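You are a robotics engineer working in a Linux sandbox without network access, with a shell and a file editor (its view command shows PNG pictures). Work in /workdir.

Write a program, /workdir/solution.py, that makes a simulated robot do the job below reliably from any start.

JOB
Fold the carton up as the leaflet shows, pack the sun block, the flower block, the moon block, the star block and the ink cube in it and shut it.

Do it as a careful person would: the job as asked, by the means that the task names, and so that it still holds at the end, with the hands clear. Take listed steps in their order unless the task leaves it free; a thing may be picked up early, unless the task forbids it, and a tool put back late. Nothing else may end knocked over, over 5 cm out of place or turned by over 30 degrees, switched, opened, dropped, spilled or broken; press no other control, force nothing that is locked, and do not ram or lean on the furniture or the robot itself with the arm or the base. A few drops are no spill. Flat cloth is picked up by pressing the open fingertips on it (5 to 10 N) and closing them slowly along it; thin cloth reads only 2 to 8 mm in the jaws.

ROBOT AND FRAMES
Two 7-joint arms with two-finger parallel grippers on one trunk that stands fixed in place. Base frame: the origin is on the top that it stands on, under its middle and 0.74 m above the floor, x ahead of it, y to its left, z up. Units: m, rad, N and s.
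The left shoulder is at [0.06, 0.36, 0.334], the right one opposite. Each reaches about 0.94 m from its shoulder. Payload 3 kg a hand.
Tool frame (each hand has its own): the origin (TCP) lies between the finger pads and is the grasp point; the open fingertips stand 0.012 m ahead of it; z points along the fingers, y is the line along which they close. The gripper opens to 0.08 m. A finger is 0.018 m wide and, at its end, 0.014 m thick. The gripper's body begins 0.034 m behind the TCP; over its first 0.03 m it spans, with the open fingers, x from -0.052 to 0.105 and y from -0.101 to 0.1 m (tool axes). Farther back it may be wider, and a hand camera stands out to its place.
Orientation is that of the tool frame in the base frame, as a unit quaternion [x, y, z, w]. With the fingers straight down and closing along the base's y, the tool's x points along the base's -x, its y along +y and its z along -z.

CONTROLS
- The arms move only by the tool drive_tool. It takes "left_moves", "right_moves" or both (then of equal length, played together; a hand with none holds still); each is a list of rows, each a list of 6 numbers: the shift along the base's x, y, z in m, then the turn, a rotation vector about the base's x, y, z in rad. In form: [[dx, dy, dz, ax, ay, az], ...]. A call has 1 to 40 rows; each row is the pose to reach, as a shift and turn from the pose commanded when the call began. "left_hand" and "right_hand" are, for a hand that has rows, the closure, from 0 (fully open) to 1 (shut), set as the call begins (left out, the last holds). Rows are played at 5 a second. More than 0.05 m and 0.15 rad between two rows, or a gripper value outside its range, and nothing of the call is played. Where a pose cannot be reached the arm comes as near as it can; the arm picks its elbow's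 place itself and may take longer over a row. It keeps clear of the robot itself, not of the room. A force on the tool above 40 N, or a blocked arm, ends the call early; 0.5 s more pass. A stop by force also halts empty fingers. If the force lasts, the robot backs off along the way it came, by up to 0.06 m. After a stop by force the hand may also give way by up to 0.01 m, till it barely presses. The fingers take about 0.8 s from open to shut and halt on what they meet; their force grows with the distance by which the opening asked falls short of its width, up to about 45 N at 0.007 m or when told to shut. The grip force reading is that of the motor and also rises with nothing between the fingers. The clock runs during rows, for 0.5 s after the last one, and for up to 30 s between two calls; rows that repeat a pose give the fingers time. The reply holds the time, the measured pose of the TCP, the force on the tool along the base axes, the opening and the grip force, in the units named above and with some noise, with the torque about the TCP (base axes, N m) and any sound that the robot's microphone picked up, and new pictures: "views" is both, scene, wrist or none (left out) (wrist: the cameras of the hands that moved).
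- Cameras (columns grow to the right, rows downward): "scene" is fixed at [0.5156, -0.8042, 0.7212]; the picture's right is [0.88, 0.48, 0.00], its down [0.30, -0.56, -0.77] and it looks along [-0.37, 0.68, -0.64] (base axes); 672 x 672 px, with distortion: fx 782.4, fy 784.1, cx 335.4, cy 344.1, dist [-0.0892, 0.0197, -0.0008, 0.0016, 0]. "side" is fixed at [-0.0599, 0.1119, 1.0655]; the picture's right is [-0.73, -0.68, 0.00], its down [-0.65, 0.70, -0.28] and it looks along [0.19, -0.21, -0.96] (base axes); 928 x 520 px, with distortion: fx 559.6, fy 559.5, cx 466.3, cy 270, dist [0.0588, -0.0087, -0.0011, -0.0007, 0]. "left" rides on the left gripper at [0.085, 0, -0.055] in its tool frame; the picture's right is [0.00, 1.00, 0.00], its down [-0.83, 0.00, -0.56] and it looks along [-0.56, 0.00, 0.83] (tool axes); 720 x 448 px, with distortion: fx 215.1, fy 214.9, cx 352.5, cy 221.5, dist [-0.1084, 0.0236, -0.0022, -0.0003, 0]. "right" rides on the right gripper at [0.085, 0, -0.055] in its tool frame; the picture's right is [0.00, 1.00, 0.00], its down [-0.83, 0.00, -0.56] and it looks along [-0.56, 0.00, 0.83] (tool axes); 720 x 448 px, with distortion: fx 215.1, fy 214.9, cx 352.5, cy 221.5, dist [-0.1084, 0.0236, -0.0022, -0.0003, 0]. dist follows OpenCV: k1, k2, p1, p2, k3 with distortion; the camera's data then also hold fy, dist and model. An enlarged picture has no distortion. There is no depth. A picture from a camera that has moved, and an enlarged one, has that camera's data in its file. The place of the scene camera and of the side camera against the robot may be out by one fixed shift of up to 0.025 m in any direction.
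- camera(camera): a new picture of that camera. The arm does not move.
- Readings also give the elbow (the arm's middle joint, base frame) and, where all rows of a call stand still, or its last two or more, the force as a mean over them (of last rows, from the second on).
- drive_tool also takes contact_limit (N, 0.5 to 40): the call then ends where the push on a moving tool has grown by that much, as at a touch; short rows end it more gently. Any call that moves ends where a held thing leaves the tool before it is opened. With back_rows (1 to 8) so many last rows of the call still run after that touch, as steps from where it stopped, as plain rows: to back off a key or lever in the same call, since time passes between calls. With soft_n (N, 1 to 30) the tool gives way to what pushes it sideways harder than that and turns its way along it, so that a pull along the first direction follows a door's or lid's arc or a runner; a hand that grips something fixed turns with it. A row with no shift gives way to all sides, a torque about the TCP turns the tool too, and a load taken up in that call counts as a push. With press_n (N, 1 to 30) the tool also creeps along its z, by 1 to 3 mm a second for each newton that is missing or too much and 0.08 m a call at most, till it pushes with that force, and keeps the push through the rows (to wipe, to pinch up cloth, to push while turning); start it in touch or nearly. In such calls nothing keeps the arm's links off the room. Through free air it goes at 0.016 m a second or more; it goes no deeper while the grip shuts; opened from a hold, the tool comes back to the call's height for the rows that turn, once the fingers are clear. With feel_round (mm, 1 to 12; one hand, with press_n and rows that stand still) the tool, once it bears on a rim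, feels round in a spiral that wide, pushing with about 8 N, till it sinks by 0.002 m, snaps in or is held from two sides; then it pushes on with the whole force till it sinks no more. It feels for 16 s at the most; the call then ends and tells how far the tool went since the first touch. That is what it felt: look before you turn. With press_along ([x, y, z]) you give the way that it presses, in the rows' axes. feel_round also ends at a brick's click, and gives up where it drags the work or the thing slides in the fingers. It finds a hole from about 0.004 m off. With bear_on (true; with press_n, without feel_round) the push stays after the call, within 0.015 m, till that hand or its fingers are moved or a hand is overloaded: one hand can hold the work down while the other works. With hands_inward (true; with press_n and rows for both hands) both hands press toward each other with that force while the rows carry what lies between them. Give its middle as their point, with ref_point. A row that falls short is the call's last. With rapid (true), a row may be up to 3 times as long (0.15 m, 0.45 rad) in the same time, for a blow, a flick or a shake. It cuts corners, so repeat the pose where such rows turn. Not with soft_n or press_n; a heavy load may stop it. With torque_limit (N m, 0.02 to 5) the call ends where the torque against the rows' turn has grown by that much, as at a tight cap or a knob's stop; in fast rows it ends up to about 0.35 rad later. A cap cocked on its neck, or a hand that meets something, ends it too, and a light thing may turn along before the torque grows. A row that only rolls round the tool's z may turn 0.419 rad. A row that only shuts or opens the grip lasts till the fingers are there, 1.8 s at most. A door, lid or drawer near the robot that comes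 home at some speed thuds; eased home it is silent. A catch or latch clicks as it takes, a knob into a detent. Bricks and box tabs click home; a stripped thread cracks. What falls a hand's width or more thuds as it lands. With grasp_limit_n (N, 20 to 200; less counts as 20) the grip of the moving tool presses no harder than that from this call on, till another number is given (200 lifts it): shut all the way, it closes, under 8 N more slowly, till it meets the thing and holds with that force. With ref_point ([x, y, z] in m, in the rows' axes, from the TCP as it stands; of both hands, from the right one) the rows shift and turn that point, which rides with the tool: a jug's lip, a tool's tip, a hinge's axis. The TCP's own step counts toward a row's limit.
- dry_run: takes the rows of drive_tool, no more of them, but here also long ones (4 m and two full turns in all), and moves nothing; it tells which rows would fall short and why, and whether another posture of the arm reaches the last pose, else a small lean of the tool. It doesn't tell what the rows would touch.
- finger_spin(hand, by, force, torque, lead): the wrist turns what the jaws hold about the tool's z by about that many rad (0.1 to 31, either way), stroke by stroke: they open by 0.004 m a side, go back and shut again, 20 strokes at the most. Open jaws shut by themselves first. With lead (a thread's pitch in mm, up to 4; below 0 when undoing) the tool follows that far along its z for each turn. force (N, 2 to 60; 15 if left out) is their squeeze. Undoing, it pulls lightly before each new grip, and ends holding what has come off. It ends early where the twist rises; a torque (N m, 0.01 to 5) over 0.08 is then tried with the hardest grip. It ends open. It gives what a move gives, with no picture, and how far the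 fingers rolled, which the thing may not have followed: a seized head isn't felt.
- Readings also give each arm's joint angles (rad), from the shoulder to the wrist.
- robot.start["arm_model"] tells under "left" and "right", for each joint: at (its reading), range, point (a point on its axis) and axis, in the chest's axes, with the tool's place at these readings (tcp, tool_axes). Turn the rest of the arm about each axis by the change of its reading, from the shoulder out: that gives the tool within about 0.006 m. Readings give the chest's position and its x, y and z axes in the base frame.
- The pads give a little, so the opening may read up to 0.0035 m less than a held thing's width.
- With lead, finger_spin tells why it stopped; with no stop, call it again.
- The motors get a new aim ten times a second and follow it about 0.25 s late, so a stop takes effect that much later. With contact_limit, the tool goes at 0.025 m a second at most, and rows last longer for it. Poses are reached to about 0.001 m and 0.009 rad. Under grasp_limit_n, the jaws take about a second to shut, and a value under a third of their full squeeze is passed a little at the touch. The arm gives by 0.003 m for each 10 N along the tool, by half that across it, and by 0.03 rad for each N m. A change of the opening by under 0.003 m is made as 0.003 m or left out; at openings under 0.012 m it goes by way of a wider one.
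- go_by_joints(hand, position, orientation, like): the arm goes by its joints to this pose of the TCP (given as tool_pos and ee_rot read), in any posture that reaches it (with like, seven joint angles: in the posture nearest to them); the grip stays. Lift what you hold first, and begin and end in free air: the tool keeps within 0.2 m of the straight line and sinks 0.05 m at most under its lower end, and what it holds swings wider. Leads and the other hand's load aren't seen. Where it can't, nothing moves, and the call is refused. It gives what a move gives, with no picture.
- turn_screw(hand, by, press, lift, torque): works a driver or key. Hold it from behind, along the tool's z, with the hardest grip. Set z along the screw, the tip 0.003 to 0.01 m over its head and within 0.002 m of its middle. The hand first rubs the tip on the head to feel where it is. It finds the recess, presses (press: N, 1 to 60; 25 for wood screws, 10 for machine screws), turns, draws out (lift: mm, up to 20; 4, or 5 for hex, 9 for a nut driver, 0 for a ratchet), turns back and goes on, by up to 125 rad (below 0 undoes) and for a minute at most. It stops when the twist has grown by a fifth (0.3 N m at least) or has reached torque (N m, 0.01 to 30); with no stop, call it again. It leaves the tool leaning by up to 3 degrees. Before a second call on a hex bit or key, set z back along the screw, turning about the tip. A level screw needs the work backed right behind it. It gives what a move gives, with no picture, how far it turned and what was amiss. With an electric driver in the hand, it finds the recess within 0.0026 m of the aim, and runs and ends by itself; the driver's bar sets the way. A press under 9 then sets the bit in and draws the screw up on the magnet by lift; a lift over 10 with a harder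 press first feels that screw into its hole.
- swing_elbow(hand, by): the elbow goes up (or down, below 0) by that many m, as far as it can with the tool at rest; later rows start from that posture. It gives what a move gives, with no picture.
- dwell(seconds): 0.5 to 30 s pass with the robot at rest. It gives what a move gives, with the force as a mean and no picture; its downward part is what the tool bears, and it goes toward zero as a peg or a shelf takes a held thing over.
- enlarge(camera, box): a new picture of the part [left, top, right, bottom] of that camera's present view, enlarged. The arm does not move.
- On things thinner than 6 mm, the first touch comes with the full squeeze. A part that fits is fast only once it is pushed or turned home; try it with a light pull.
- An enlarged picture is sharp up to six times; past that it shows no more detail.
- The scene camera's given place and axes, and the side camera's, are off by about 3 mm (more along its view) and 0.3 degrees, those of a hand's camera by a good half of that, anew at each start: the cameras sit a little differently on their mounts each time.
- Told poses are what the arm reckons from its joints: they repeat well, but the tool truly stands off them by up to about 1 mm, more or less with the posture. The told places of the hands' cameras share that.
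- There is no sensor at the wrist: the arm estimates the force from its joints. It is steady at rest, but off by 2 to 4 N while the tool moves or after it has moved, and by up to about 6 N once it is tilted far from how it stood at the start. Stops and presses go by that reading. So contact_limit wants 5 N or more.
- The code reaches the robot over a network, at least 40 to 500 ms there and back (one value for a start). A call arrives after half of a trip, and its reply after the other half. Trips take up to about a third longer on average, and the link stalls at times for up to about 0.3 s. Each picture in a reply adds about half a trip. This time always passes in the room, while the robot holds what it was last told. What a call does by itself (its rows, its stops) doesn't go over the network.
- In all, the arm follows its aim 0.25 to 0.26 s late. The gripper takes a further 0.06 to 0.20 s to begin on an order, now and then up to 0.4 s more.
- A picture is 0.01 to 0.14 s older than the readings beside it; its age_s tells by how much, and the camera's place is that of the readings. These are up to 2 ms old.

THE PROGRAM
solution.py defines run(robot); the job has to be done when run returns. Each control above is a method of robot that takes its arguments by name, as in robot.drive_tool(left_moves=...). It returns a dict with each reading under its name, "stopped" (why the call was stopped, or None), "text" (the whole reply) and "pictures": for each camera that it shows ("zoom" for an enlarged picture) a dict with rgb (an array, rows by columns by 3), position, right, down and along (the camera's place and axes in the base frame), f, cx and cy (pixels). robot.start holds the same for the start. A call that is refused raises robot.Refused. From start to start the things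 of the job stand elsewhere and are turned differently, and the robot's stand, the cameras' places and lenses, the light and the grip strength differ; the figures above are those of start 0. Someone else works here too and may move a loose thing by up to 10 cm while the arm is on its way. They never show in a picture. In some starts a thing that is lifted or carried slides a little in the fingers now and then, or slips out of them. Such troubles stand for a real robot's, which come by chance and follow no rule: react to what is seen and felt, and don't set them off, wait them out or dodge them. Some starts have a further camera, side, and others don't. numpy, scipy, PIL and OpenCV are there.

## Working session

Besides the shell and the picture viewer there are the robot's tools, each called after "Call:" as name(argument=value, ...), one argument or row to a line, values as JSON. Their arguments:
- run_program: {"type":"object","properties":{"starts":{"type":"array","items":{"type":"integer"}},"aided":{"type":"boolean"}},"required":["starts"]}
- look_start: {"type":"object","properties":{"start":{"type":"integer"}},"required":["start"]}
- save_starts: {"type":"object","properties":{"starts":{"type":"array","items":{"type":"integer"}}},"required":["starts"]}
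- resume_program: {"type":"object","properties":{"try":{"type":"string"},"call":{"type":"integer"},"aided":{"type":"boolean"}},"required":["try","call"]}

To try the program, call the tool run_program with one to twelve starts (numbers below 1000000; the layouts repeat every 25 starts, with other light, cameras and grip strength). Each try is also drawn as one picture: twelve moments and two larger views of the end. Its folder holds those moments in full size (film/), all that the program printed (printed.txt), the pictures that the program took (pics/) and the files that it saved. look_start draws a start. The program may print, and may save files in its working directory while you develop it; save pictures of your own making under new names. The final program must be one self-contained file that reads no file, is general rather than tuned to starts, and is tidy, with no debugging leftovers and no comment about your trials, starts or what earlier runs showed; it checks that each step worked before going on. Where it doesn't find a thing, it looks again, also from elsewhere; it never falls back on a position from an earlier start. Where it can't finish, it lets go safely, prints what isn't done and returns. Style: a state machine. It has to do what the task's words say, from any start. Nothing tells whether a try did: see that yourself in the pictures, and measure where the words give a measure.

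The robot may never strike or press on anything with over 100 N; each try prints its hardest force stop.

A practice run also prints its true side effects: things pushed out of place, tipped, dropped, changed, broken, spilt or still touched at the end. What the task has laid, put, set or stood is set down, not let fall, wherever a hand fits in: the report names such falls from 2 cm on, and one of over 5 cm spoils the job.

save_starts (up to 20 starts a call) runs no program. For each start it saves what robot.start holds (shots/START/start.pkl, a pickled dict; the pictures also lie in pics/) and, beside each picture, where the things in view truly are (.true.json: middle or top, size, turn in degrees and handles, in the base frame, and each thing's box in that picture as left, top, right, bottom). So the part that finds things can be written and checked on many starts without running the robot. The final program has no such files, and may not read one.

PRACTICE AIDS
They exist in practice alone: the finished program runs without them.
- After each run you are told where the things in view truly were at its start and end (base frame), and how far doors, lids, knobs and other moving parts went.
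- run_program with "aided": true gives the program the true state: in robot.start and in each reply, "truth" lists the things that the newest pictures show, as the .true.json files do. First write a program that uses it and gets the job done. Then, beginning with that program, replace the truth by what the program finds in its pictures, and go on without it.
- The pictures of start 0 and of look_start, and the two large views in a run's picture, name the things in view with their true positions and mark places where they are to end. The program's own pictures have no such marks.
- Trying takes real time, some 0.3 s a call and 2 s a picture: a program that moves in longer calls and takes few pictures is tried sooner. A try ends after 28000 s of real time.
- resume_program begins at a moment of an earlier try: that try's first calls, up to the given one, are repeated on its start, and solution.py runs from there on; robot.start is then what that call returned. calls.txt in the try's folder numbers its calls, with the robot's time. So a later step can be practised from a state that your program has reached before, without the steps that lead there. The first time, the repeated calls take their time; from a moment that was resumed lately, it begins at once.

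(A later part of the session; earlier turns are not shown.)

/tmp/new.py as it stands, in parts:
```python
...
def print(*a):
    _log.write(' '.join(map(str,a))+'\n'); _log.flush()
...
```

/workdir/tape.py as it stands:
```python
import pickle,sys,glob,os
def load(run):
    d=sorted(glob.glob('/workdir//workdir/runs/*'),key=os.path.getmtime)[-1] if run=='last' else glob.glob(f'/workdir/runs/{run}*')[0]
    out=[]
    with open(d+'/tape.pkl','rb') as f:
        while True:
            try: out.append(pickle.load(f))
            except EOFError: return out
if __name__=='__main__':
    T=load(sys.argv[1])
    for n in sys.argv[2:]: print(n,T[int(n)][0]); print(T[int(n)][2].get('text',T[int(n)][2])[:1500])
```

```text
truly, at the start (base frame, m): carton middle [0.161, -0.119, 0.002], turned -171.0 degrees; sun block middle [0.032, 0.123, 0.014], turned -87.0 degrees; carton inside top [0.161, -0.121, 0.003], turned -171.0 degrees; flower block middle [0.093, 0.127, 0.014], turned -87.0 degrees; moon block middle [0.215, 0.134, 0.014], turned -87.0 degrees; star block middle [0.276, 0.138, 0.014], turned -87.0 degrees; ink cube middle [0.154, 0.13, 0.014], turned -87.0 degrees; box folding leaflet middle [0.524, -0.063, 0.133], turned -91.0 degrees; yellow t-shirt middle [0.481, 0.349, 0.036], its own corners (two of the hem, then the upper outer ends) [[0.402, 0.345, 0.005], [0.474, 0.353, 0.005], [0.53, 0.251, 0.005], [0.426, 0.426, 0.005]], the middle of its top edge [0.565, 0.326, 0.009], 20% lying open; blue basket middle [0.478, 0.34, 0.04], turned -90.0 degrees; carton left side middle [0.266, -0.102, 0.002], turned to -0.0 degrees (shut 90.0, open 0.0)
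truly, at the end (base frame, m): carton middle [0.262, -0.116, 0.002], turned -180.0 degrees; sun block middle [0.072, 0.212, 0.014], turned -90.0 degrees; carton inside top [0.262, -0.118, 0.003], turned -180.0 degrees; flower block middle [0.133, 0.212, 0.014], turned -90.0 degrees; moon block middle [0.255, 0.213, 0.014], turned -90.0 degrees; star block middle [0.316, 0.213, 0.014], turned -90.0 degrees; ink cube middle [0.194, 0.212, 0.014], turned -90.0 degrees; yellow t-shirt middle [0.481, 0.349, 0.036], its own corners (two of the hem, then the upper outer ends) [[0.402, 0.345, 0.005], [0.474, 0.353, 0.005], [0.53, 0.251, 0.005], [0.426, 0.426, 0.005]], the middle of its top edge [0.565, 0.326, 0.009], 20% lying open; blue basket middle [0.478, 0.34, 0.04], turned -90.0 degrees; carton lid flap middle [0.264, -0.39, 0.002], turned to 0.0 degrees (shut 90.0, open 0.0); fabric ink pad middle [0.506, -0.572, 0.015], turned -84.0 degrees; folded yellow t-shirt middle [0.163, -0.585, 0.031], turned -89.0 degrees; carton left lid wing middle [0.359, -0.306, 0.002], turned to 0.3 degrees (shut 90.0, open 0.0); folded yellow t-shirt middle [0.173, -0.581, 0.01], turned -91.0 degrees; carton lid middle [0.263, -0.304, 0.002], turned to 0.0 degrees (shut 90.0, open 0.0); fabric stamp middle [0.51, -0.65, 0.035], turned -90.0 degrees
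truly, parts that move: carton left side turns from 90 (shut) to 0 (open) degrees: -0 at the start, -0 to 134.9 on the way, 80.4 at the end; carton lid flap turns from 90 (shut) to 0 (open) degrees: 0 at the start, 0 to 0 on the way, 0 at the end; carton left lid wing turns from 90 (shut) to 0 (open) degrees: 0 at the start, 0 to 0.5 on the way, 0.3 at the end; carton left front ear turns from 90 (shut) to 0 (open) degrees: -0 at the start, -0.7 to 141.4 on the way, 83.9 at the end; carton front wall turns from 90 (shut) to 0 (open) degrees: -0 at the start, -0 to 90.5 on the way, 51.4 at the end; carton wall top turns from 90 (shut) to 0 (open) degrees: -0 at the start, -0.3 to 98.7 on the way, 56 at the end; carton inner wall turns from 90 (shut) to 0 (open) degrees: 0 at the start, 0 to 34.8 on the way, 12 at the end; carton lid turns from 90 (shut) to 0 (open) degrees: 0 at the start, 0 to 0.2 on the way, 0 at the end
Trouble while trying to roll the front wall over and latch it: stopped in row 13 (left hand): the force on the tool passed its limit at 43 N (the readings are from after the stop); the commanded pose is now the measured one
Trouble while trying to roll the front wall over and latch it: stopped in row 13 (left hand): the force on the tool passed its limit at 46 N (the readings are from after the stop); the commanded pose is now the measured one
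Trouble while trying to roll the front wall over and latch it: stopped in row 11 (left hand): the force on the tool passed its limit at 45 N (the readings are from after the stop); the commanded pose is now the measured one
Trouble while trying to roll the front wall over and latch it: stopped in row 11 (left hand): the force on the tool passed its limit at 50 N (the readings are from after the stop); the commanded pose is now the measured one
Trouble while trying to roll the front wall over and latch it: stopped in row 11 (left hand): the force on the tool passed its limit at 46 N (the readings are from after the stop); the commanded pose is now the measured one
Trouble while trying to roll the front wall over and latch it: stopped in row 11 (left hand): the force on the tool passed its limit at 48 N (the readings are from after the stop); the commanded pose is now the measured one
Not done: roll the front wall over and latch it; fold up the lid's wings; fold up the back wall; fold the lid's flap; pack the blocks; shut the lid; push the box back; put the tray back; put the leaflet back

start 1017: the program ran to its end; ended at 1085 s after 429 calls; force stops 0; side effects: none; picture: runs/124_start1017/film.png
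truly, at the start (base frame, m): carton middle [0.15, -0.178, 0.002], turned 169.0 degrees; sun block middle [0.007, 0.101, 0.014], turned -88.0 degrees; carton inside top [0.149, -0.18, 0.003], turned 169.0 degrees; flower block middle [0.068, 0.103, 0.014], turned -88.0 degrees; moon block middle [0.19, 0.106, 0.014], turned -88.0 degrees; star block middle [0.251, 0.108, 0.014], turned -88.0 degrees; ink cube middle [0.129, 0.104, 0.014], turned -88.0 degrees; box folding leaflet middle [0.453, -0.193, 0.133], turned -78.0 degrees; yellow t-shirt middle [0.481, 0.3, 0.036], its own corners (two of the hem, then the upper outer ends) [[0.402, 0.295, 0.005], [0.474, 0.303, 0.005], [0.53, 0.201, 0.005], [0.426, 0.376, 0.005]], the middle of its top edge [0.565, 0.277, 0.009], 20% lying open; blue basket middle [0.478, 0.29, 0.04], turned -90.0 degrees; carton left side middle [0.254, -0.198, 0.002], turned to -0.0 degrees (shut 90.0, open 0.0); carton left front ear middle [0.272, -0.102, 0.002], turned to -0.0 degrees (shut 90.0, open 0.0); carton left back ear middle [0.236, -0.292, 0.002], turned to 0.0 degrees (shut 90.0, open 0.0)
truly, at the end (base frame, m): carton middle [0.189, -0.083, 0.002], turned -163.0 degrees; sun block middle [0.198, -0.121, 0.013], turned -74.0 degrees; carton inside top [0.19, -0.085, 0.003], turned -163.0 degrees; flower block middle [0.214, -0.078, 0.013], turned -74.0 degrees; moon block middle [0.157, -0.095, 0.013], turned 17.0 degrees; star block middle [0.204, -0.043, 0.013], turned 17.0 degrees; ink cube middle [0.146, -0.059, 0.013], turned -74.0 degrees; box folding leaflet middle [0.453, -0.191, 0.133], turned -78.0 degrees; fabric ink pad middle [0.506, -0.622, 0.015], turned -84.0 degrees; folded yellow t-shirt middle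 [0.163, -0.635, 0.031], turned -89.0 degrees; folded yellow t-shirt middle [0.173, -0.631, 0.01], turned -91.0 degrees; green tray middle [0.508, -0.66, 0.008], turned -87.0 degrees; fabric stamp middle [0.51, -0.7, 0.035], turned -90.0 degrees; carton left lid wing middle [0.263, -0.065, 0.034], turned to 92.3 degrees (shut 90.0, open 0.0); carton left back ear middle [0.261, -0.133, 0.026], turned to 89.4 degrees (shut 90.0, open 0.0); carton left side middle [0.267, -0.059, 0.026], turned to 89.2 degrees (shut 90.0, open 0.0)
truly, parts that move: carton left side turns from 90 (shut) to 0 (open) degrees: -0 at the start, -0 to 136.3 on the way, 89.2 at the end; carton left front ear turns from 90 (shut) to 0 (open) degrees: -0 at the start, -2.3 to 140.1 on the way, 89.6 at the end; carton left back ear turns from 90 (shut) to 0 (open) degrees: 0 at the start, -2.4 to 141.7 on the way, 89.4 at the end; carton left lid wing turns from 90 (shut) to 0 (open) degrees: 0 at the start, 0 to 155.2 on the way, 92.3 at the end; carton inner wall turns from 90 (shut) to 0 (open) degrees: 0 at the start, 0 to 108 on the way, 90.3 at the end; carton wall top turns from 90 (shut) to 0 (open) degrees: -0 at the start, -0.2 to 97.5 on the way, 88.8 at the end; carton front wall turns from 90 (shut) to 0 (open) degrees: -0 at the start, -0 to 90.6 on the way, 89.4 at the end; carton lid flap turns from 90 (shut) to 0 (open) degrees: 0 at the start, 0 to 118 on the way, 88.4 at the end
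Trouble while trying to fold up the back wall: what was held slipped from the fingers

start 1019: the program ran to its end; ended at 973 s after 415 calls; force stops 0; side effects: none; picture: runs/124_start1019/film.png
truly, at the start (base frame, m): carton middle [0.179, -0.134, 0.002], turned 173.0 degrees; sun block middle [0.048, 0.152, 0.014], turned -92.0 degrees; carton inside top [0.179, -0.136, 0.003], turned 173.0 degrees; flower block middle [0.109, 0.149, 0.014], turned -92.0 degrees; moon block middle [0.231, 0.145, 0.014], turned -92.0 degrees; star block middle [0.292, 0.143, 0.014], turned -92.0 degrees; ink cube middle [0.17, 0.147, 0.014], turned -92.0 degrees; box folding leaflet middle [0.514, -0.087, 0.133], turned -89.0 degrees; yellow t-shirt middle [0.481, 0.349, 0.036], its own corners (two of the hem, then the upper outer ends) [[0.402, 0.345, 0.005], [0.474, 0.353, 0.005], [0.53, 0.251, 0.005], [0.426, 0.426, 0.005]], the middle of its top edge [0.565, 0.326, 0.009], 20% lying open; blue basket middle [0.478, 0.34, 0.04], turned -90.0 degrees; carton left front ear middle [0.297, -0.051, 0.002], turned to -0.0 degrees (shut 90.0, open 0.0); carton left side middle [0.284, -0.148, 0.002], turned to -0.0 degrees (shut 90.0, open 0.0); carton left back ear middle [0.271, -0.243, 0.002], turned to 0.0 degrees (shut 90.0, open 0.0)
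truly, at the end (base frame, m): carton middle [0.195, -0.072, 0.002], turned -166.0 degrees; sun block middle [0.204, -0.107, 0.013], turned -76.0 degrees; carton inside top [0.196, -0.074, 0.003], turned -166.0 degrees; flower block middle [0.222, -0.066, 0.013], turned -76.0 degrees; moon block middle [0.166, -0.082, 0.013], turned 14.0 degrees; star block middle [0.213, -0.033, 0.013], turned 14.0 degrees; ink cube middle [0.157, -0.046, 0.013], turned -77.0 degrees; box folding leaflet middle [0.519, -0.087, 0.133], turned -89.0 degrees; fabric ink pad middle [0.506, -0.572, 0.015], turned -84.0 degrees; folded yellow t-shirt middle [0.163, -0.585, 0.031], turned -89.0 degrees; folded yellow t-shirt middle [0.173, -0.581, 0.01], turned -91.0 degrees; fabric stamp middle [0.51, -0.65, 0.035], turned -90.0 degrees; green tray middle [0.508, -0.61, 0.008], turned -87.0 degrees; carton left lid wing middle [0.27, -0.057, 0.033], turned to 92.4 degrees (shut 90.0, open 0.0); carton left back ear middle [0.265, -0.125, 0.026], turned to 89.4 degrees (shut 90.0, open 0.0); carton left side middle [0.274, -0.052, 0.026], turned to 89.4 degrees (shut 90.0, open 0.0)
truly, parts that move: carton left front ear turns from 90 (shut) to 0 (open) degrees: -0 at the start, -1 to 141.2 on the way, 89.6 at the end; carton left side turns from 90 (shut) to 0 (open) degrees: -0 at the start, -0 to 135.1 on the way, 89.4 at the end; carton left back ear turns from 90 (shut) to 0 (open) degrees: 0 at the start, -1.1 to 140.9 on the way, 89.4 at the end; carton left lid wing turns from 90 (shut) to 0 (open) degrees: 0 at the start, 0 to 155.3 on the way, 92.4 at the end; carton inner wall turns from 90 (shut) to 0 (open) degrees: 0 at the start, 0 to 109.5 on the way, 90.4 at the end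; carton wall top turns from 90 (shut) to 0 (open) degrees: -0 at the start, -0.2 to 98.1 on the way, 88.7 at the end; carton front wall turns from 90 (shut) to 0 (open) degrees: -0 at the start, -0 to 90.7 on the way, 89.4 at the end; carton lid flap turns from 90 (shut) to 0 (open) degrees: 0 at the start, 0 to 116.2 on the way, 87.8 at the end

start 1000: the program ran to its end; ended at 1016 s after 429 calls; force stops 0; side effects: none; picture: runs/124_start1000/film.png
truly, at the start (base frame, m): carton middle [0.136, -0.174, 0.002], turned 165.0 degrees; sun block middle [0.053, 0.096, 0.014], turned -85.0 degrees; carton inside top [0.136, -0.175, 0.003], turned 165.0 degrees; flower block middle [0.114, 0.101, 0.014], turned -85.0 degrees; moon block middle [0.236, 0.111, 0.014], turned -85.0 degrees; star block middle [0.296, 0.116, 0.014], turned -85.0 degrees; ink cube middle [0.175, 0.106, 0.014], turned -85.0 degrees; yellow t-shirt middle [0.481, 0.299, 0.036], its own corners (two of the hem, then the upper outer ends) [[0.402, 0.295, 0.005], [0.474, 0.303, 0.005], [0.53, 0.201, 0.005], [0.426, 0.376, 0.005]], the middle of its top edge [0.565, 0.276, 0.009], 20% lying open; blue basket middle [0.478, 0.29, 0.04], turned -90.0 degrees; box folding leaflet middle [0.461, -0.238, 0.133], turned -96.0 degrees; carton left front ear middle [0.264, -0.107, 0.002], turned to -0.0 degrees (shut 90.0, open 0.0)
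truly, at the end (base frame, m): carton middle [0.195, -0.067, 0.002], turned -167.0 degrees; sun block middle [0.203, -0.105, 0.013], turned -78.0 degrees; carton inside top [0.195, -0.069, 0.003], turned -167.0 degrees; flower block middle [0.221, -0.064, 0.013], turned -77.0 degrees; moon block middle [0.166, -0.077, 0.013], turned 12.0 degrees; star block middle [0.215, -0.03, 0.013], turned 13.0 degrees; ink cube middle [0.157, -0.04, 0.013], turned -78.0 degrees; box folding leaflet middle [0.466, -0.233, 0.133], turned -96.0 degrees; fabric ink pad middle [0.506, -0.622, 0.015], turned -84.0 degrees; folded yellow t-shirt middle [0.163, -0.635, 0.031], turned -89.0 degrees; folded yellow t-shirt middle [0.173, -0.631, 0.01], turned -91.0 degrees; green tray middle [0.508, -0.66, 0.008], turned -87.0 degrees; fabric stamp middle [0.51, -0.7, 0.035], turned -90.0 degrees; carton left lid wing middle [0.27, -0.054, 0.032], turned to 92.7 degrees (shut 90.0, open 0.0); carton left back ear middle [0.263, -0.122, 0.026], turned to 89.4 degrees (shut 90.0, open 0.0); carton left side middle [0.274, -0.049, 0.026], turned to 89.8 degrees (shut 90.0, open 0.0)
truly, parts that move: carton left front ear turns from 90 (shut) to 0 (open) degrees: -0 at the start, -1 to 142 on the way, 89.6 at the end; carton left lid wing turns from 90 (shut) to 0 (open) degrees: 0 at the start, 0 to 155.7 on the way, 92.7 at the end; carton inner wall turns from 90 (shut) to 0 (open) degrees: 0 at the start, 0 to 106.6 on the way, 90 at the end; carton wall top turns from 90 (shut) to 0 (open) degrees: -0 at the start, -0.1 to 97.9 on the way, 89.2 at the end; carton front wall turns from 90 (shut) to 0 (open) degrees: -0 at the start, -0 to 90.7 on the way, 89.4 at the end; carton right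 front ear turns from 90 (shut) to 0 (open) degrees: -0 at the start, -0.5 to 151 on the way, 89.6 at the end; carton left back ear turns from 90 (shut) to 0 (open) degrees: 0 at the start, -1 to 142.7 on the way, 89.4 at the end; carton lid flap turns from 90 (shut) to 0 (open) degrees: 0 at the start, 0 to 117.5 on the way, 87.1 at the end

start 1020: the program ran to its end; ended at 1021 s after 435 calls; force stops 1, the hardest at 40 N; side effects: none; picture: runs/124_start1020/film.png
truly, at the start (base frame, m): carton middle [0.244, -0.094, 0.002], turned -165.0 degrees; sun block middle [0.041, 0.163, 0.014], turned -95.0 degrees; carton inside top [0.245, -0.095, 0.003], turned -165.0 degrees; flower block middle [0.102, 0.158, 0.014], turned -95.0 degrees; moon block middle [0.223, 0.148, 0.014], turned -95.0 degrees; star block middle [0.284, 0.144, 0.014], turned -95.0 degrees; ink cube middle [0.162, 0.153, 0.014], turned -95.0 degrees; box folding leaflet middle [0.515, -0.046, 0.133], turned -88.0 degrees; yellow t-shirt middle [0.481, 0.349, 0.036], its own corners (two of the hem, then the upper outer ends) [[0.402, 0.345, 0.005], [0.474, 0.353, 0.005], [0.53, 0.251, 0.005], [0.426, 0.426, 0.005]], the middle of its top edge [0.565, 0.326, 0.009], 20% lying open; carton left side middle [0.347, -0.066, 0.002], turned to -0.0 degrees (shut 90.0, open 0.0); blue basket middle [0.478, 0.34, 0.04], turned -90.0 degrees; carton left back ear middle [0.371, -0.159, 0.002], turned to 0.0 degrees (shut 90.0, open 0.0); carton left front ear middle [0.322, 0.028, 0.002], turned to -0.0 degrees (shut 90.0, open 0.0); carton left lid wing middle [0.385, -0.253, 0.002], turned to 0.0 degrees (shut 90.0, open 0.0); carton back wall middle [0.269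, -0.187, 0.002], turned to -0.0 degrees (shut 90.0, open 0.0); carton front wall middle [0.219, 0.0, 0.002], turned to -0.0 degrees (shut 90.0, open 0.0)
truly, at the end (base frame, m): carton middle [0.195, -0.068, 0.002], turned -167.0 degrees; carton inside top [0.195, -0.069, 0.003], turned -167.0 degrees; flower block middle [0.222, -0.063, 0.013], turned -78.0 degrees; ink cube middle [0.157, -0.041, 0.013], turned -77.0 degrees; box folding leaflet middle [0.518, -0.046, 0.133], turned -88.0 degrees; fabric ink pad middle [0.506, -0.572, 0.015], turned -84.0 degrees; folded yellow t-shirt middle [0.163, -0.585, 0.031], turned -89.0 degrees; folded yellow t-shirt middle [0.173, -0.581, 0.01], turned -91.0 degrees; fabric stamp middle [0.51, -0.65, 0.035], turned -90.0 degrees; green tray middle [0.508, -0.61, 0.008], turned -87.0 degrees; carton left lid wing middle [0.27, -0.054, 0.033], turned to 93.4 degrees (shut 90.0, open 0.0); carton left back ear middle [0.263, -0.122, 0.026], turned to 89.4 degrees (shut 90.0, open 0.0); carton left side middle [0.275, -0.049, 0.026], turned to 89.5 degrees (shut 90.0, open 0.0); carton lid middle [0.197, -0.075, 0.051], turned to 92.0 degrees (shut 90.0, open 0.0)
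truly, parts that move: carton left side turns from 90 (shut) to 0 (open) degrees: -0 at the start, -0 to 134.6 on the way, 89.5 at the end; carton left back ear turns from 90 (shut) to 0 (open) degrees: 0 at the start, -0.4 to 141.2 on the way, 89.4 at the end; carton left front ear turns from 90 (shut) to 0 (open) degrees: -0 at the start, -0.4 to 140.6 on the way, 89.6 at the end; carton left lid wing turns from 90 (shut) to 0 (open) degrees: 0 at the start, 0 to 156.9 on the way, 93.4 at the end; carton back wall turns from 90 (shut) to 0 (open) degrees: -0 at the start, -0.8 to 90.5 on the way, 87.4 at the end; carton front wall turns from 90 (shut) to 0 (open) degrees: -0 at the start, -0 to 90.6 on the way, 89.4 at the end; carton lid flap turns from 90 (shut) to 0 (open) degrees: 0 at the start, 0 to 116.1 on the way, 87.6 at the end; carton wall top turns from 90 (shut) to 0 (open) degrees: -0 at the start, -0.3 to 97.5 on the way, 88.9 at the end
Trouble while trying to fold in the ears: stopped in row 5 (left hand): the force on the tool passed its limit at 40 N (the readings are from after the stop); the commanded pose is now the measured one
```

View /workdir/runs/124_start1015/film.png

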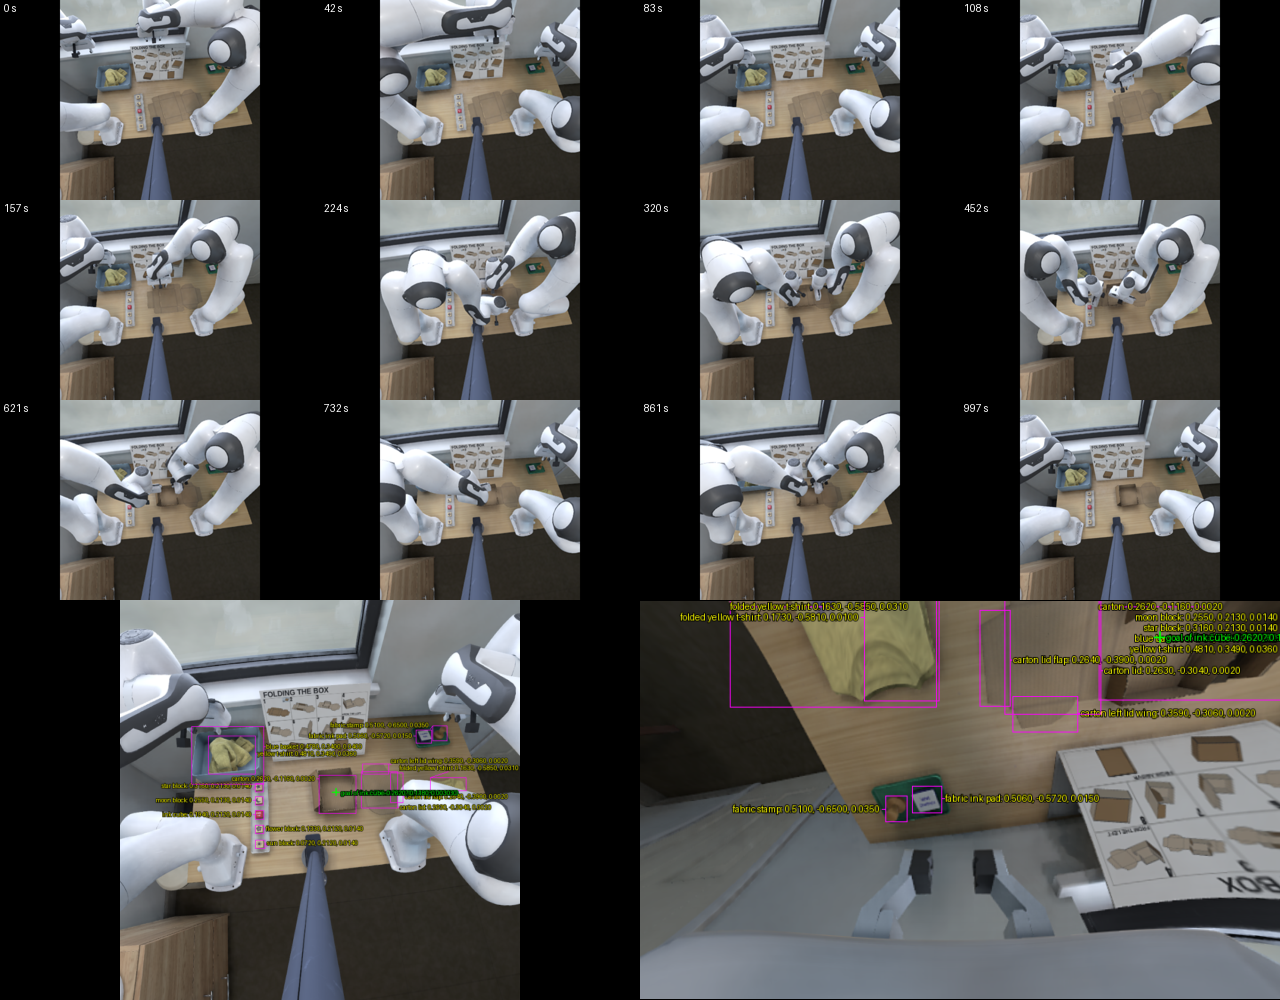

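```bash
cd /workdir && ls runs/124_start1015 runs/124_start1015/pics runs/124_start1015/film | head -90; wc -l runs/124_start1015/calls.txt; sed -n 1,12p runs/124_start1015/calls.txt | cut -c1-300
```

```text
runs/124_start1015:
calls.txt
film
film.png
pics
printed.txt
solution.py

runs/124_start1015/film:
00_0s.png
01_42s.png
02_83s.png
03_108s.png
04_157s.png
05_224s.png
06_320s.png
07_452s.png
08_621s.png
09_732s.png
10_861s.png
11_997s.png

runs/124_start1015/pics:
000_left.json
000_left.png
000_right.json
000_right.png
000_scene.json
000_scene.png
000_side.json
000_side.png
002_left.json
002_left.png
003_right.json
003_right.png
007_zoom.json
007_zoom.png
008_zoom.json
008_zoom.png
012_left.json
012_left.png
026_left.json
026_left.png
030_zoom.json
030_zoom.png
042_zoom.json
042_zoom.png
046_zoom.json
046_zoom.png
060_zoom.json
060_zoom.png
073_zoom.json
073_zoom.png
083_zoom.json
083_zoom.png
095_zoom.json
095_zoom.png
096_zoom.json
096_zoom.png
136_zoom.json
136_zoom.png
137_zoom.json
137_zoom.png
150_zoom.json
150_zoom.png
177_zoom.json
177_zoom.png
189_zoom.json
189_zoom.png
217_zoom.json
217_zoom.png
218_zoom.json
218_zoom.png
250_zoom.json
250_zoom.png
281_zoom.json
281_zoom.png
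313_zoom.json
313_zoom.png
344_zoom.json
344_zoom.png
375_zoom.json
375_zoom.png
349 runs/124_start1015/calls.txt
1 2.2 s drive_tool
2 2.6 s camera
3 3.3 s camera
4 6.2 s go_by_joints
5 10.1 s go_by_joints
6 10.5 s enlarge
7 11.4 s enlarge
8 13.3 s go_by_joints
9 15.5 s go_by_joints
10 16.0 s camera
11 20.9 s go_by_joints
12 22.8 s drive_tool
```

```bash
cd /workdir && sed -n 205,290p runs/124_start1015/calls.txt | cut -c1-200 | paste -sd'|' | fold -w 4000; cat tm.py | head -30; python3 - <<'E'
import cv2, numpy as np
ims=[cv2.imread(f'runs/124_start1015/pics/{n}_zoom.png') for n in ('217','218','250','281')]
print([i.shape for i in ims])
ims=[cv2.resize(i,(760,int(760*i.shape[0]/i.shape[1]))) for i in ims]
cv2.imwrite('v/m.png',np.vstack([np.hstack(ims[:2]),np.hstack(ims[2:])]))
E
```

```text
205 565.3 s go_by_joints|206 565.7 s enlarge|207 569.2 s go_by_joints|208 573.5 s go_by_joints|209 575.2 s drive_tool|210 577.6 s drive_tool|211 579.7 s drive_tool|212 581.3 s drive_tool|213 584.1 s go_by_joints|214 586.4 s drive_tool|215 588.8 s drive_tool|216 591.3 s drive_tool|217 600.2 s drive_tool|218 605.4 s drive_tool|219 611.3 s dwell|220 615.6 s drive_tool|221 617.0 s drive_tool|222 621.2 s go_by_joints|223 622.5 s drive_tool|224 626.4 s drive_tool|225 629.9 s drive_tool|226 633.0 s drive_tool|227 634.8 s drive_tool|228 637.1 s drive_tool|229 638.9 s drive_tool|230 640.8 s drive_tool|231 643.7 s go_by_joints|232 646.2 s drive_tool|233 649.5 s go_by_joints|234 652.8 s go_by_joints|235 653.2 s enlarge|236 657.4 s go_by_joints|237 660.9 s go_by_joints|238 662.6 s drive_tool|239 665.0 s drive_tool|240 667.1 s drive_tool|241 668.6 s drive_tool|242 671.5 s go_by_joints|243 673.8 s drive_tool|244 676.2 s drive_tool|245 678.7 s drive_tool|246 687.6 s drive_tool|247 692.8 s drive_tool|248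 698.8 s dwell|249 703.1 s drive_tool|250 704.5 s drive_tool|251 708.8 s go_by_joints|252 710.0 s drive_tool|253 714.0 s drive_tool|254 717.1 s drive_tool|255 720.2 s drive_tool|256 721.9 s drive_tool|257 724.2 s drive_tool|258 726.1 s drive_tool|259 728.7 s drive_tool|260 732.4 s go_by_joints|261 734.1 s drive_tool|262 737.0 s go_by_joints|263 739.8 s go_by_joints|264 740.2 s enlarge|265 743.5 s go_by_joints|266 747.1 s go_by_joints|267 748.9 s drive_tool|268 751.3 s drive_tool|269 753.4 s drive_tool|270 754.9 s drive_tool|271 757.8 s go_by_joints|272 760.1 s drive_tool|273 762.4 s drive_tool|274 765.0 s drive_tool|275 773.9 s drive_tool|276 779.0 s drive_tool|277 784.9 s dwell|278 789.3 s drive_tool|279 790.7 s drive_tool|280 794.9 s go_by_joints|281 796.2 s drive_tool|282 800.1 s drive_tool|283 803.0 s drive_tool|284 806.4 s drive_tool|285 808.1 s drive_tool|286 810.5 s drive_tool|287 812.2 s drive_tool|288 814.9 s drive_tool|289 817.9 s go_by_joints|290 819.8 s drive_tool
"tm.py RUN COLS W call,call,... [camera]: montage of a tape's pictures -> v/m.png"
import sys,cv2,numpy as np
from tape import load
def montage(ims,cols,W,path='/workdir/v/m.png'):
    H=max(int(W*i.shape[0]/i.shape[1]) for _,i in ims); out=np.zeros((H*((len(ims)+cols-1)//cols),W*cols,3),'u1')
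    for k,(t,im) in enumerate(ims):
        im=cv2.resize(im,(W,int(W*im.shape[0]/im.shape[1])),interpolation=cv2.INTER_AREA); cv2.putText(im,str(t),(4,16),0,0.5,(255,255,0),1)
        out[k//cols*H:k//cols*H+im.shape[0],k%cols*W:k%cols*W+W]=im
    cv2.imwrite(path,out[...,::-1])
if __name__=='__main__':
    T=load(sys.argv[1]); ims=[]
    for n in sys.argv[4].split(','):
        P=T[int(n)][2]['pictures']; c=P[sys.argv[5]] if len(sys.argv)>5 else list(P.values())[0]; ims.append((n,cv2.imdecode(np.frombuffer(c['rgb'],'u1'),1))); print(n,ims[-1][1].shape,round(c['f']),end='; ')
    montage(ims,int(sys.argv[2]),int(sys.argv[3]))
[(450, 720, 3), (450, 720, 3), (450, 720, 3), (450, 720, 3)]
```

View /workdir/v/m.png

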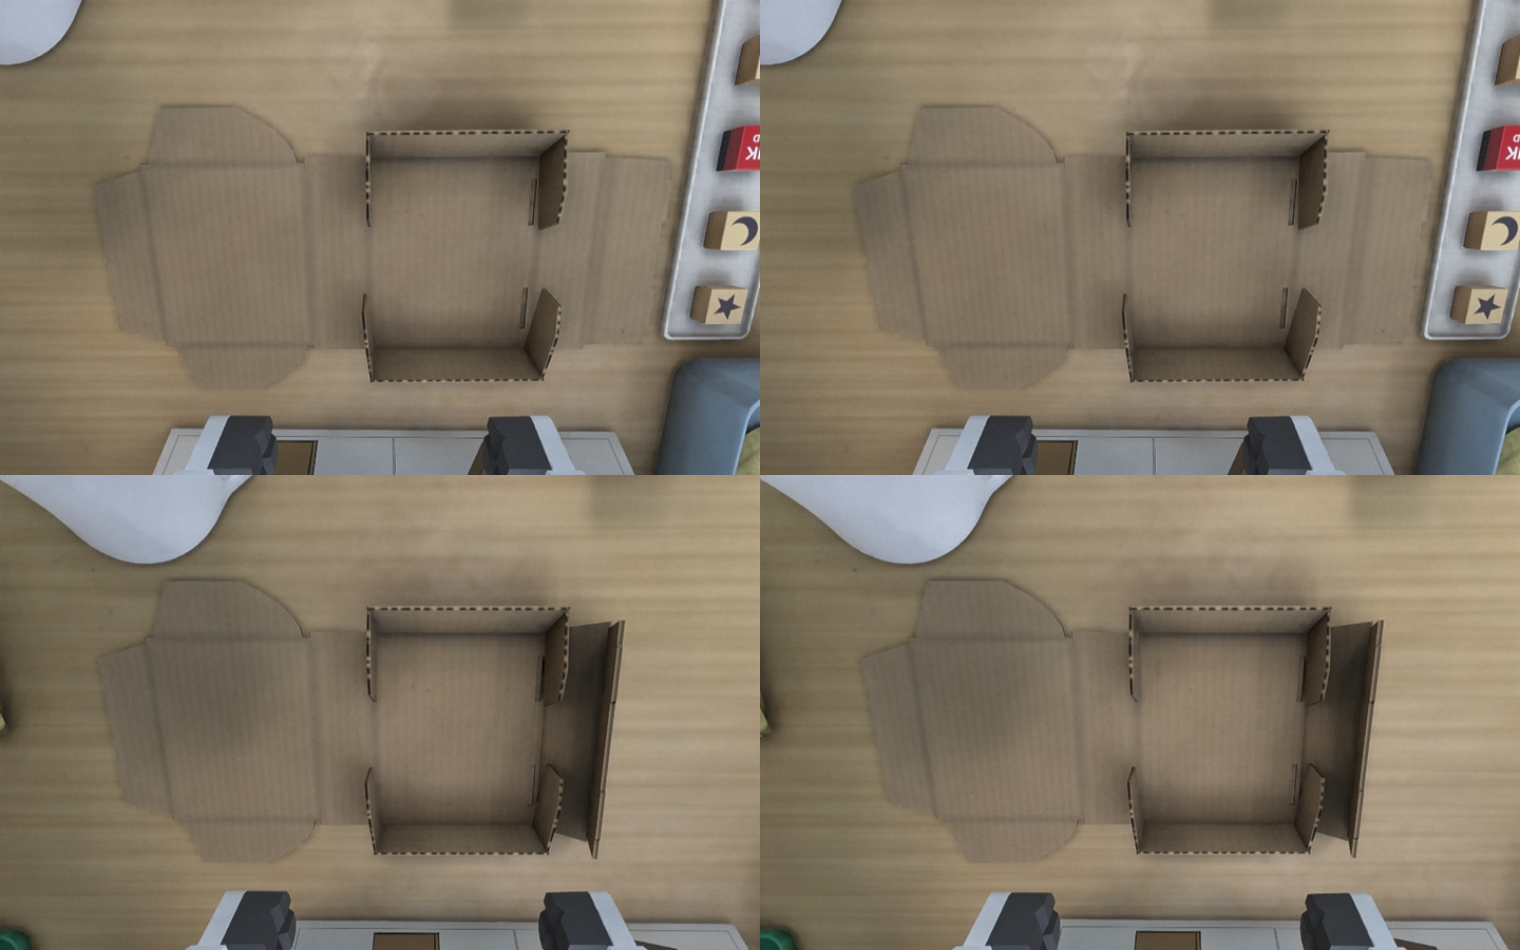

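```bash
cd /workdir && cat src/z_dev.py | head -110; cat mx mk; ls dev | tr '\n' ' '; cat runs/124_start1015/pics/002_left.json | head -c 900
```

```text
# ---- practice only ----
import pickle as _pk, traceback as _tb, builtins as _bi
np.set_printoptions(precision=1,suppress=True,linewidth=200)
_log=open('log.txt','w'); _T={}; _tape=None
def print(*a):
    _log.write(' '.join(map(str,a))+'\n'); _log.flush()
def _mir(eyes,x,y,yaw): return Place(x,-y,-yaw) if eyes.arms.mirrored else Place(x,y,yaw)
def _truth(eyes,name):
    t=_T.get(name)
    if not t: return None
    x,y,yaw=t['centre'][0]*1000,t['centre'][1]*1000,t['yaw']
    if 'leaflet' in name: yaw=wrapped(yaw+90,180); x,y=x-96*cos(yaw),y-96*sin(yaw)
    if 'tray' in name: yaw=wrapped(yaw,180)
    return _mir(eyes,x,y,yaw)
def _truth_blocks(eyes): return [_truth(eyes,n) for n in _T if n.endswith(' block') or n=='ink cube']
def _truth_angles(mirrored):
    far,near=('right','left') if mirrored else ('left','right')
    N={'front wall':'front wall','wall top':'wall top','inner wall':'inner wall','back wall':'back wall','lid':'lid','lid flap':'flap'}
    for a,b in ((far,'far'),(near,'near')): N.update({a+' side':b+' side',a+' front ear':b+' front ear',a+' back ear':b+' back ear',a+' lid wing':b+' wing'})
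    return {b:_T['carton '+a]['now'] for a,b in N.items() if 'carton '+a in _T}
def _truth_place(mirrored):
    t=_T['carton']; x,y,yaw=t['centre'][0]*1000,t['centre'][1]*1000,t['yaw']
    return Place(x,-y,(180-yaw)%360) if mirrored else Place(x,y,yaw%360)
def _short(A): return ' '.join(f"{''.join(w[0] for w in n.split())}={a:.0f}" for n,a in A.items() if abs(a)>2)
def _watch(cls,name,show):
    f=getattr(cls,name)
    def g(self,*a,**k):
        r=f(self,*a,**k)
        try: show(self,r,*a)
        except Exception as e: print('  show failed',repr(e))
        return r
    setattr(cls,name,g)
def _err(eyes,p,name,period=360):
    t=_truth(eyes,name)
    if p is None or t is None: return f'{np.array(p) if p else p}'
    e=np.array(p)-t; e[2]=wrapped(e[2],period); return f'{np.array(p)} err {e}'
def _show_carton(eyes,r,*a):
    c=eyes.carton; s=f'  see {np.array(c.place)} q={_Q[0]:.2f} {_short(c.angle)}'
    if 'carton' in _T:
        A=_truth_angles(eyes.arms.mirrored); e=np.array(c.place)-_truth_place(eyes.arms.mirrored); e[2]=wrapped(e[2])
        s+=f' | err {e} '+' '.join(f"{''.join(w[0] for w in n.split())}:{a:.0f}" for n,a in A.items() if abs(a-c.angle[n])>4.5)
    print(s)
_Q=[0]
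_watch(Carton,'find',lambda c,r,*a:_Q.__setitem__(0,r))
_watch(Eyes,'survey',_show_carton)
_watch(Eyes,'_fit',_show_carton)
_watch(Eyes,'leaflet',lambda e,r:print('  leaflet',_err(e,r,'box folding leaflet')))
_watch(Eyes,'tray',lambda e,r:print('  tray',_err(e,r[0],'order tray'),len(r[1])))
_watch(Eyes,'block',lambda e,r,n,*a:print('  ',n,_err(e,r,n,90)))
_watch(Eyes,'packed',lambda e,r,*a:print('  packed',*(f'{n[:4]}{np.array(p).round()}' for n,p in r.items())))
def _peek(arms,cam='left',only=None):
    arms.robot.camera(camera=cam); A=_truth_angles(arms.mirrored)
    print('  peek',np.array(_truth_place(arms.mirrored)),round(_T['carton']['centre'][2]*1000),_short({n:a for n,a in A.items() if not only or any(w in n for w in only)}))
def _announce(name):
    f=getattr(Job,name)
    def g(self): print('STATE',name); return f(self)
    setattr(Job,name,g)
for _n in STATES: _announce(_n)
_inner=run
class _Tape:
    def __init__(s,robot):
        s._r=robot; s._n=0; s.Refused=robot.Refused; s._old=[]; s._f=open('tape.pkl','wb')
        if _RESUME:
            with open(_RESUME[0],'rb') as f: s._old=[_pk.load(f) for _ in range(_RESUME[1]+1)]
            s.start=s._unpack(s._old[0][2]); _pk.dump(s._old[0],s._f)
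        else:
            s.start=robot.start; _pk.dump(('start',{},s._pack(robot.start)),s._f)
        s._note('start',{},s.start)
    def _pack(s,o):
        o=dict(o)
        if o.get('pictures'): o['pictures']={k:{**c,'rgb':cv2.imencode('.png',c['rgb'])[1].tobytes()} for k,c in o['pictures'].items()}
        return o
    def _unpack(s,o):
        o=dict(o)
        if o.get('pictures'): o['pictures']={k:{**c,'rgb':cv2.imdecode(np.frombuffer(c['rgb'],'u1'),1)} for k,c in o['pictures'].items()}
        return o
    def _note(s,name,kw,o):
        for t in o.get('truth') or []: _T[t['name']]=t
        hs=[h for h in HANDS if h+'_moves' in kw or kw.get('hand')==h]; f=lambda a,k=1:','.join(f'{x*k:.0f}' for x in a)
        ex=[l for l in o.get('text','').split('\n') if 'heard' in l or 'out of reach' in l]
        print(f"#{s._n} {name[:5]}",*(f"{h[0]}={f(o[h+'_tool_pos'],1000)} F={f(o[h+'_wrist_force'])} op={o[h+'_opening']*1000:.0f}" for h in hs),*(['STOP',o['stopped'][:120]] if o.get('stopped') else []),*ex)
        return o
    def __getattr__(s,name):
        def call(**kw):
            s._n+=1
            if s._n<len(s._old):
                e=s._old[s._n]; _pk.dump(e,s._f); s._f.flush()
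                if e[0]!=name: print('REPLAY MISMATCH',s._n,e[0],name); raise SystemExit
                for k in ('left_moves','right_moves'):
                    if (k in kw)!=(k in e[1]) or k in kw and np.abs(np.array(kw[k][-1])-e[1][k][-1]).max()>3e-4: print('REPLAY DIFFERS',s._n,k)
                if s._n==len(s._old)-1: print('=== live from here')
                if 'refused' in e[2]: raise s.Refused(e[2]['refused'])
                return s._note(name,kw,s._unpack(e[2]))
            try: o=getattr(s._r,name)(**kw)
            except s.Refused as x:
                print(f'#{s._n} REFUSED',x); _pk.dump((name,kw,{'refused':str(x)}),s._f); s._f.flush(); raise
            _pk.dump((name,kw,s._pack(o)),s._f); s._f.flush(); return s._note(name,kw,o)
        return call
def run(robot):
    try: _inner(_Tape(robot))
    except SystemExit: pass
    except Exception: print(_tb.format_exc())
#!/bin/bash
# mx RUN CALL FILE : practice build that replays a tape and then runs experiment(job) of FILE
cd /workdir; ./mk $1 $2 >/dev/null
cat $3 >> solution.py
cat >> solution.py <<'F'
class _Live(BaseException): pass
def _inner(robot):
    job=Job(robot); call=Arms._call
    def guard(self,control,**k):
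        if robot._n>=len(robot._old)-1 and Arms._call is guard: Arms._call=call; raise _Live
        return call(self,control,**k)
    Arms._call=guard
    try:
        state='survey'
        while state:
            try: state=getattr(job,state)()
            except Trouble: job.arms.back_off()
    except _Live: experiment(job)
F
python3 -m py_compile solution.py && echo ok
#!/bin/bash
# mk [run call] : practice build
cd /workdir
if [ -n "$1" ]; then R="('$(ls -d /workdir/runs/$1*)/tape.pkl',$2)"; else R=None; fi
(cat src/a_base.py src/b_view.py src/c_model.py src/c2_eyes.py src/d_steps.py src/e_job.py; echo "_RESUME=$R"; cat src/z_dev.py) > solution.py
python3 -m py_compile solution.py && echo ok $R
aik.py an1.py box.py data.py e1.py e10.py e11.py e12.py e13.py e14.py e15.py e16.py e17.py e18.py e19.py e2.py e20.py e21.py e22.py e23.py e24.py e3.py e4.py e5.py e6.py e7.py e8.py e9.py fake.py fake2.py kin.py lib0.py m1.py m2.py m3.py m4.py off.py off2.py p1.py pics.pkl plan.py plan2.py replay.py rob.py s1.py s2.py s3.py s4.py s5.py s6.py sim.py sp.py st.py t.py t1.py t10.py t11.py t12.py t13.py t2.py t3.py t4.py t5.py t6.py t7.py t8.py t9.py tb.pkl tb.py tb2.py tb3.py vl.py wt.py x1.py x1_front.py x2.py x3.py x4.py x5.py x5h.py x6.py x6h.py x7.py x7h.py x8.py xs.py {"position": [0.3853, 0.4503, 0.4545], "right": [-0.0006, 1.0, -0.0005], "down": [0.8269, 0.0007, 0.5623], "along": [0.5623, -0.0001, -0.8269], "f": 215.1, "cx": 352.5, "cy": 221.5, "fy": 214.9, "dist": [-0.1084, 0.0236, -0.0022, -0.0003, 0], "model": "radial", "age_s": 0.102}
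```

```bash
cd /workdir && ls runs | tail -40 | tr '\n' ' '; grep -n -A32 "fold_front" runs/122_start600/log.txt 2>/dev/null | head -60 | cut -c1-260
```

```text
118_start524 119_start514 120_start514 121_start514 122_start600 122_start601 122_start603 122_start607 122_start614 122_start615 122_start616 122_start617 122_start620 122_start622 122_start623 122_start624 123_start701 123_start702 123_start704 123_start705 123_start706 123_start708 123_start709 123_start710 123_start711 123_start712 123_start713 123_start718 124_start1000 124_start1001 124_start1003 124_start1007 124_start1010 124_start1012 124_start1015 124_start1017 124_start1019 124_start1020 124_start1022 124_start1024 178:STATE fold_front
179-#149 enlar
180-  see [278.5 -11.8 180.1] q=0.54 ns=81 nfe=89 nbe=90 fs=77 ffe=83 fbe=84
181-#150 go_by l=380,300,330 F=-1,1,1 op=56
182-#151 go_by r=368,-61,140 F=0,-0,0 op=0
183-#152 drive r=368,-62,82 F=1,-0,1 op=30
184-#153 drive r=368,-61,44 F=-0,-1,0 op=30
185-#154 drive r=360,-61,44 F=0,0,1 op=3
186-#155 drive r=344,-164,58 F=-0,-0,0 op=3
187-#156 go_by l=316,84,140 F=-1,2,2 op=56
188-#157 drive l=317,83,17 F=-1,0,1 op=0
189-#158 drive l=317,69,16 F=0,8,1 op=0
190-#159 drive l=317,64,32 F=0,9,2 op=0 r=344,-167,44 F=-1,-8,9 op=3
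191-#160 drive l=317,-31,106 F=0,2,1 op=0
192-#161 drive l=307,-73,64 F=-2,-0,8 op=0
193-#162 dwell
194-#163 drive l=317,38,80 F=-1,0,2 op=0
195-#164 drive l=317,55,110 F=-0,-1,1 op=0 r=344,-164,44 F=-1,-1,5 op=3
196-#165 go_by l=252,47,123 F=1,0,1 op=0
197-#166 drive l=252,48,95 F=-1,-0,1 op=46
198-#167 drive l=252,-37,68 F=-0,0,2 op=46
199-#168 drive l=252,-62,42 F=-1,1,6 op=46
200-#169 drive r=344,-165,45 F=-1,-0,0 op=32
201-#170 drive r=387,-209,103 F=1,0,-0 op=32
202-#171 drive l=252,-59,40 F=0,-0,4 op=36
203-#172 drive l=252,-55,36 F=0,-0,5 op=26
204-#173 drive l=252,-52,32 F=0,0,5 op=21
205-#174 drive l=252,-54,25 F=-1,2,5 op=26
206-#175 drive l=252,-45,26 F=-1,2,6 op=9
207-#176 drive l=251,-47,24 F=-1,2,1 op=13
208-#177 drive l=252,-48,17 F=-3,4,20 op=14 heard: click, click
209-#178 dwell
210-#179 drive l=252,-47,24 F=-0,1,-1 op=13
--
217:STATE fold_front
218-STATE fold_wings
219-#186 drive r=387,-208,140 F=-1,-0,0 op=32
220-#187 go_by r=350,-480,330 F=-1,1,1 op=32
221-#188 drive l=252,-46,140 F=0,1,-1 op=50
222-#189 go_by l=287,-150,260 F=-0,1,1 op=50
223-#190 enlar
224-  see [ 263.8 -114.5  180.1] q=0.61 fw=89 wt=86 iw=94 ns=89 nfe=90 nbe=90 fs=89 ffe=90 fbe=84
225-#191 go_by l=380,300,330 F=-0,1,2 op=50
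226-#192 go_by r=346,-135,139 F=-0,0,0 op=32
227-#193 drive r=346,-134,83 F=0,0,1 op=32
228-#194 drive r=346,-134,45 F=-0,0,1 op=32
229-#195 drive r=346,-134,45 F=-0,-0,2 op=2
230-#196 drive r=334,35,46 F=-1,-1,0 op=2
231-#197 drive r=334,35,46 F=-1,-1,0 op=30
232-STATE fold_wings
233-#198 drive r=333,34,140 F=0,0,-0 op=30
234-#199 go_by r=350,-480,330 F=-1,0,-0 op=30
235-#200 go_by l=276,-55,260 F=-0,1,1 op=50
236-#201 enlar
237-  see [253.2  54.5 179.8] q=0.54 fw=89 wt=86 iw=94 ns=89 nfe=90 nbe=90 fs=89 ffe=90 fbe=84 fw=2
238-#202 go_by l=128,-145,140 F=-1,1,2 op=50
239-#203 drive l=128,-145,138 F=-1,2,1 op=16
240-#204 go_by r=397,-146,140 F=-0,-0,0 op=30
241-#205 drive r=397,-146,138 F=-0,-1,1 op=16
242-#206 drive l=119,-145,17 F=-0,0,1 op=16 r=386,-146,17 F=-0,0,0 op=16
```

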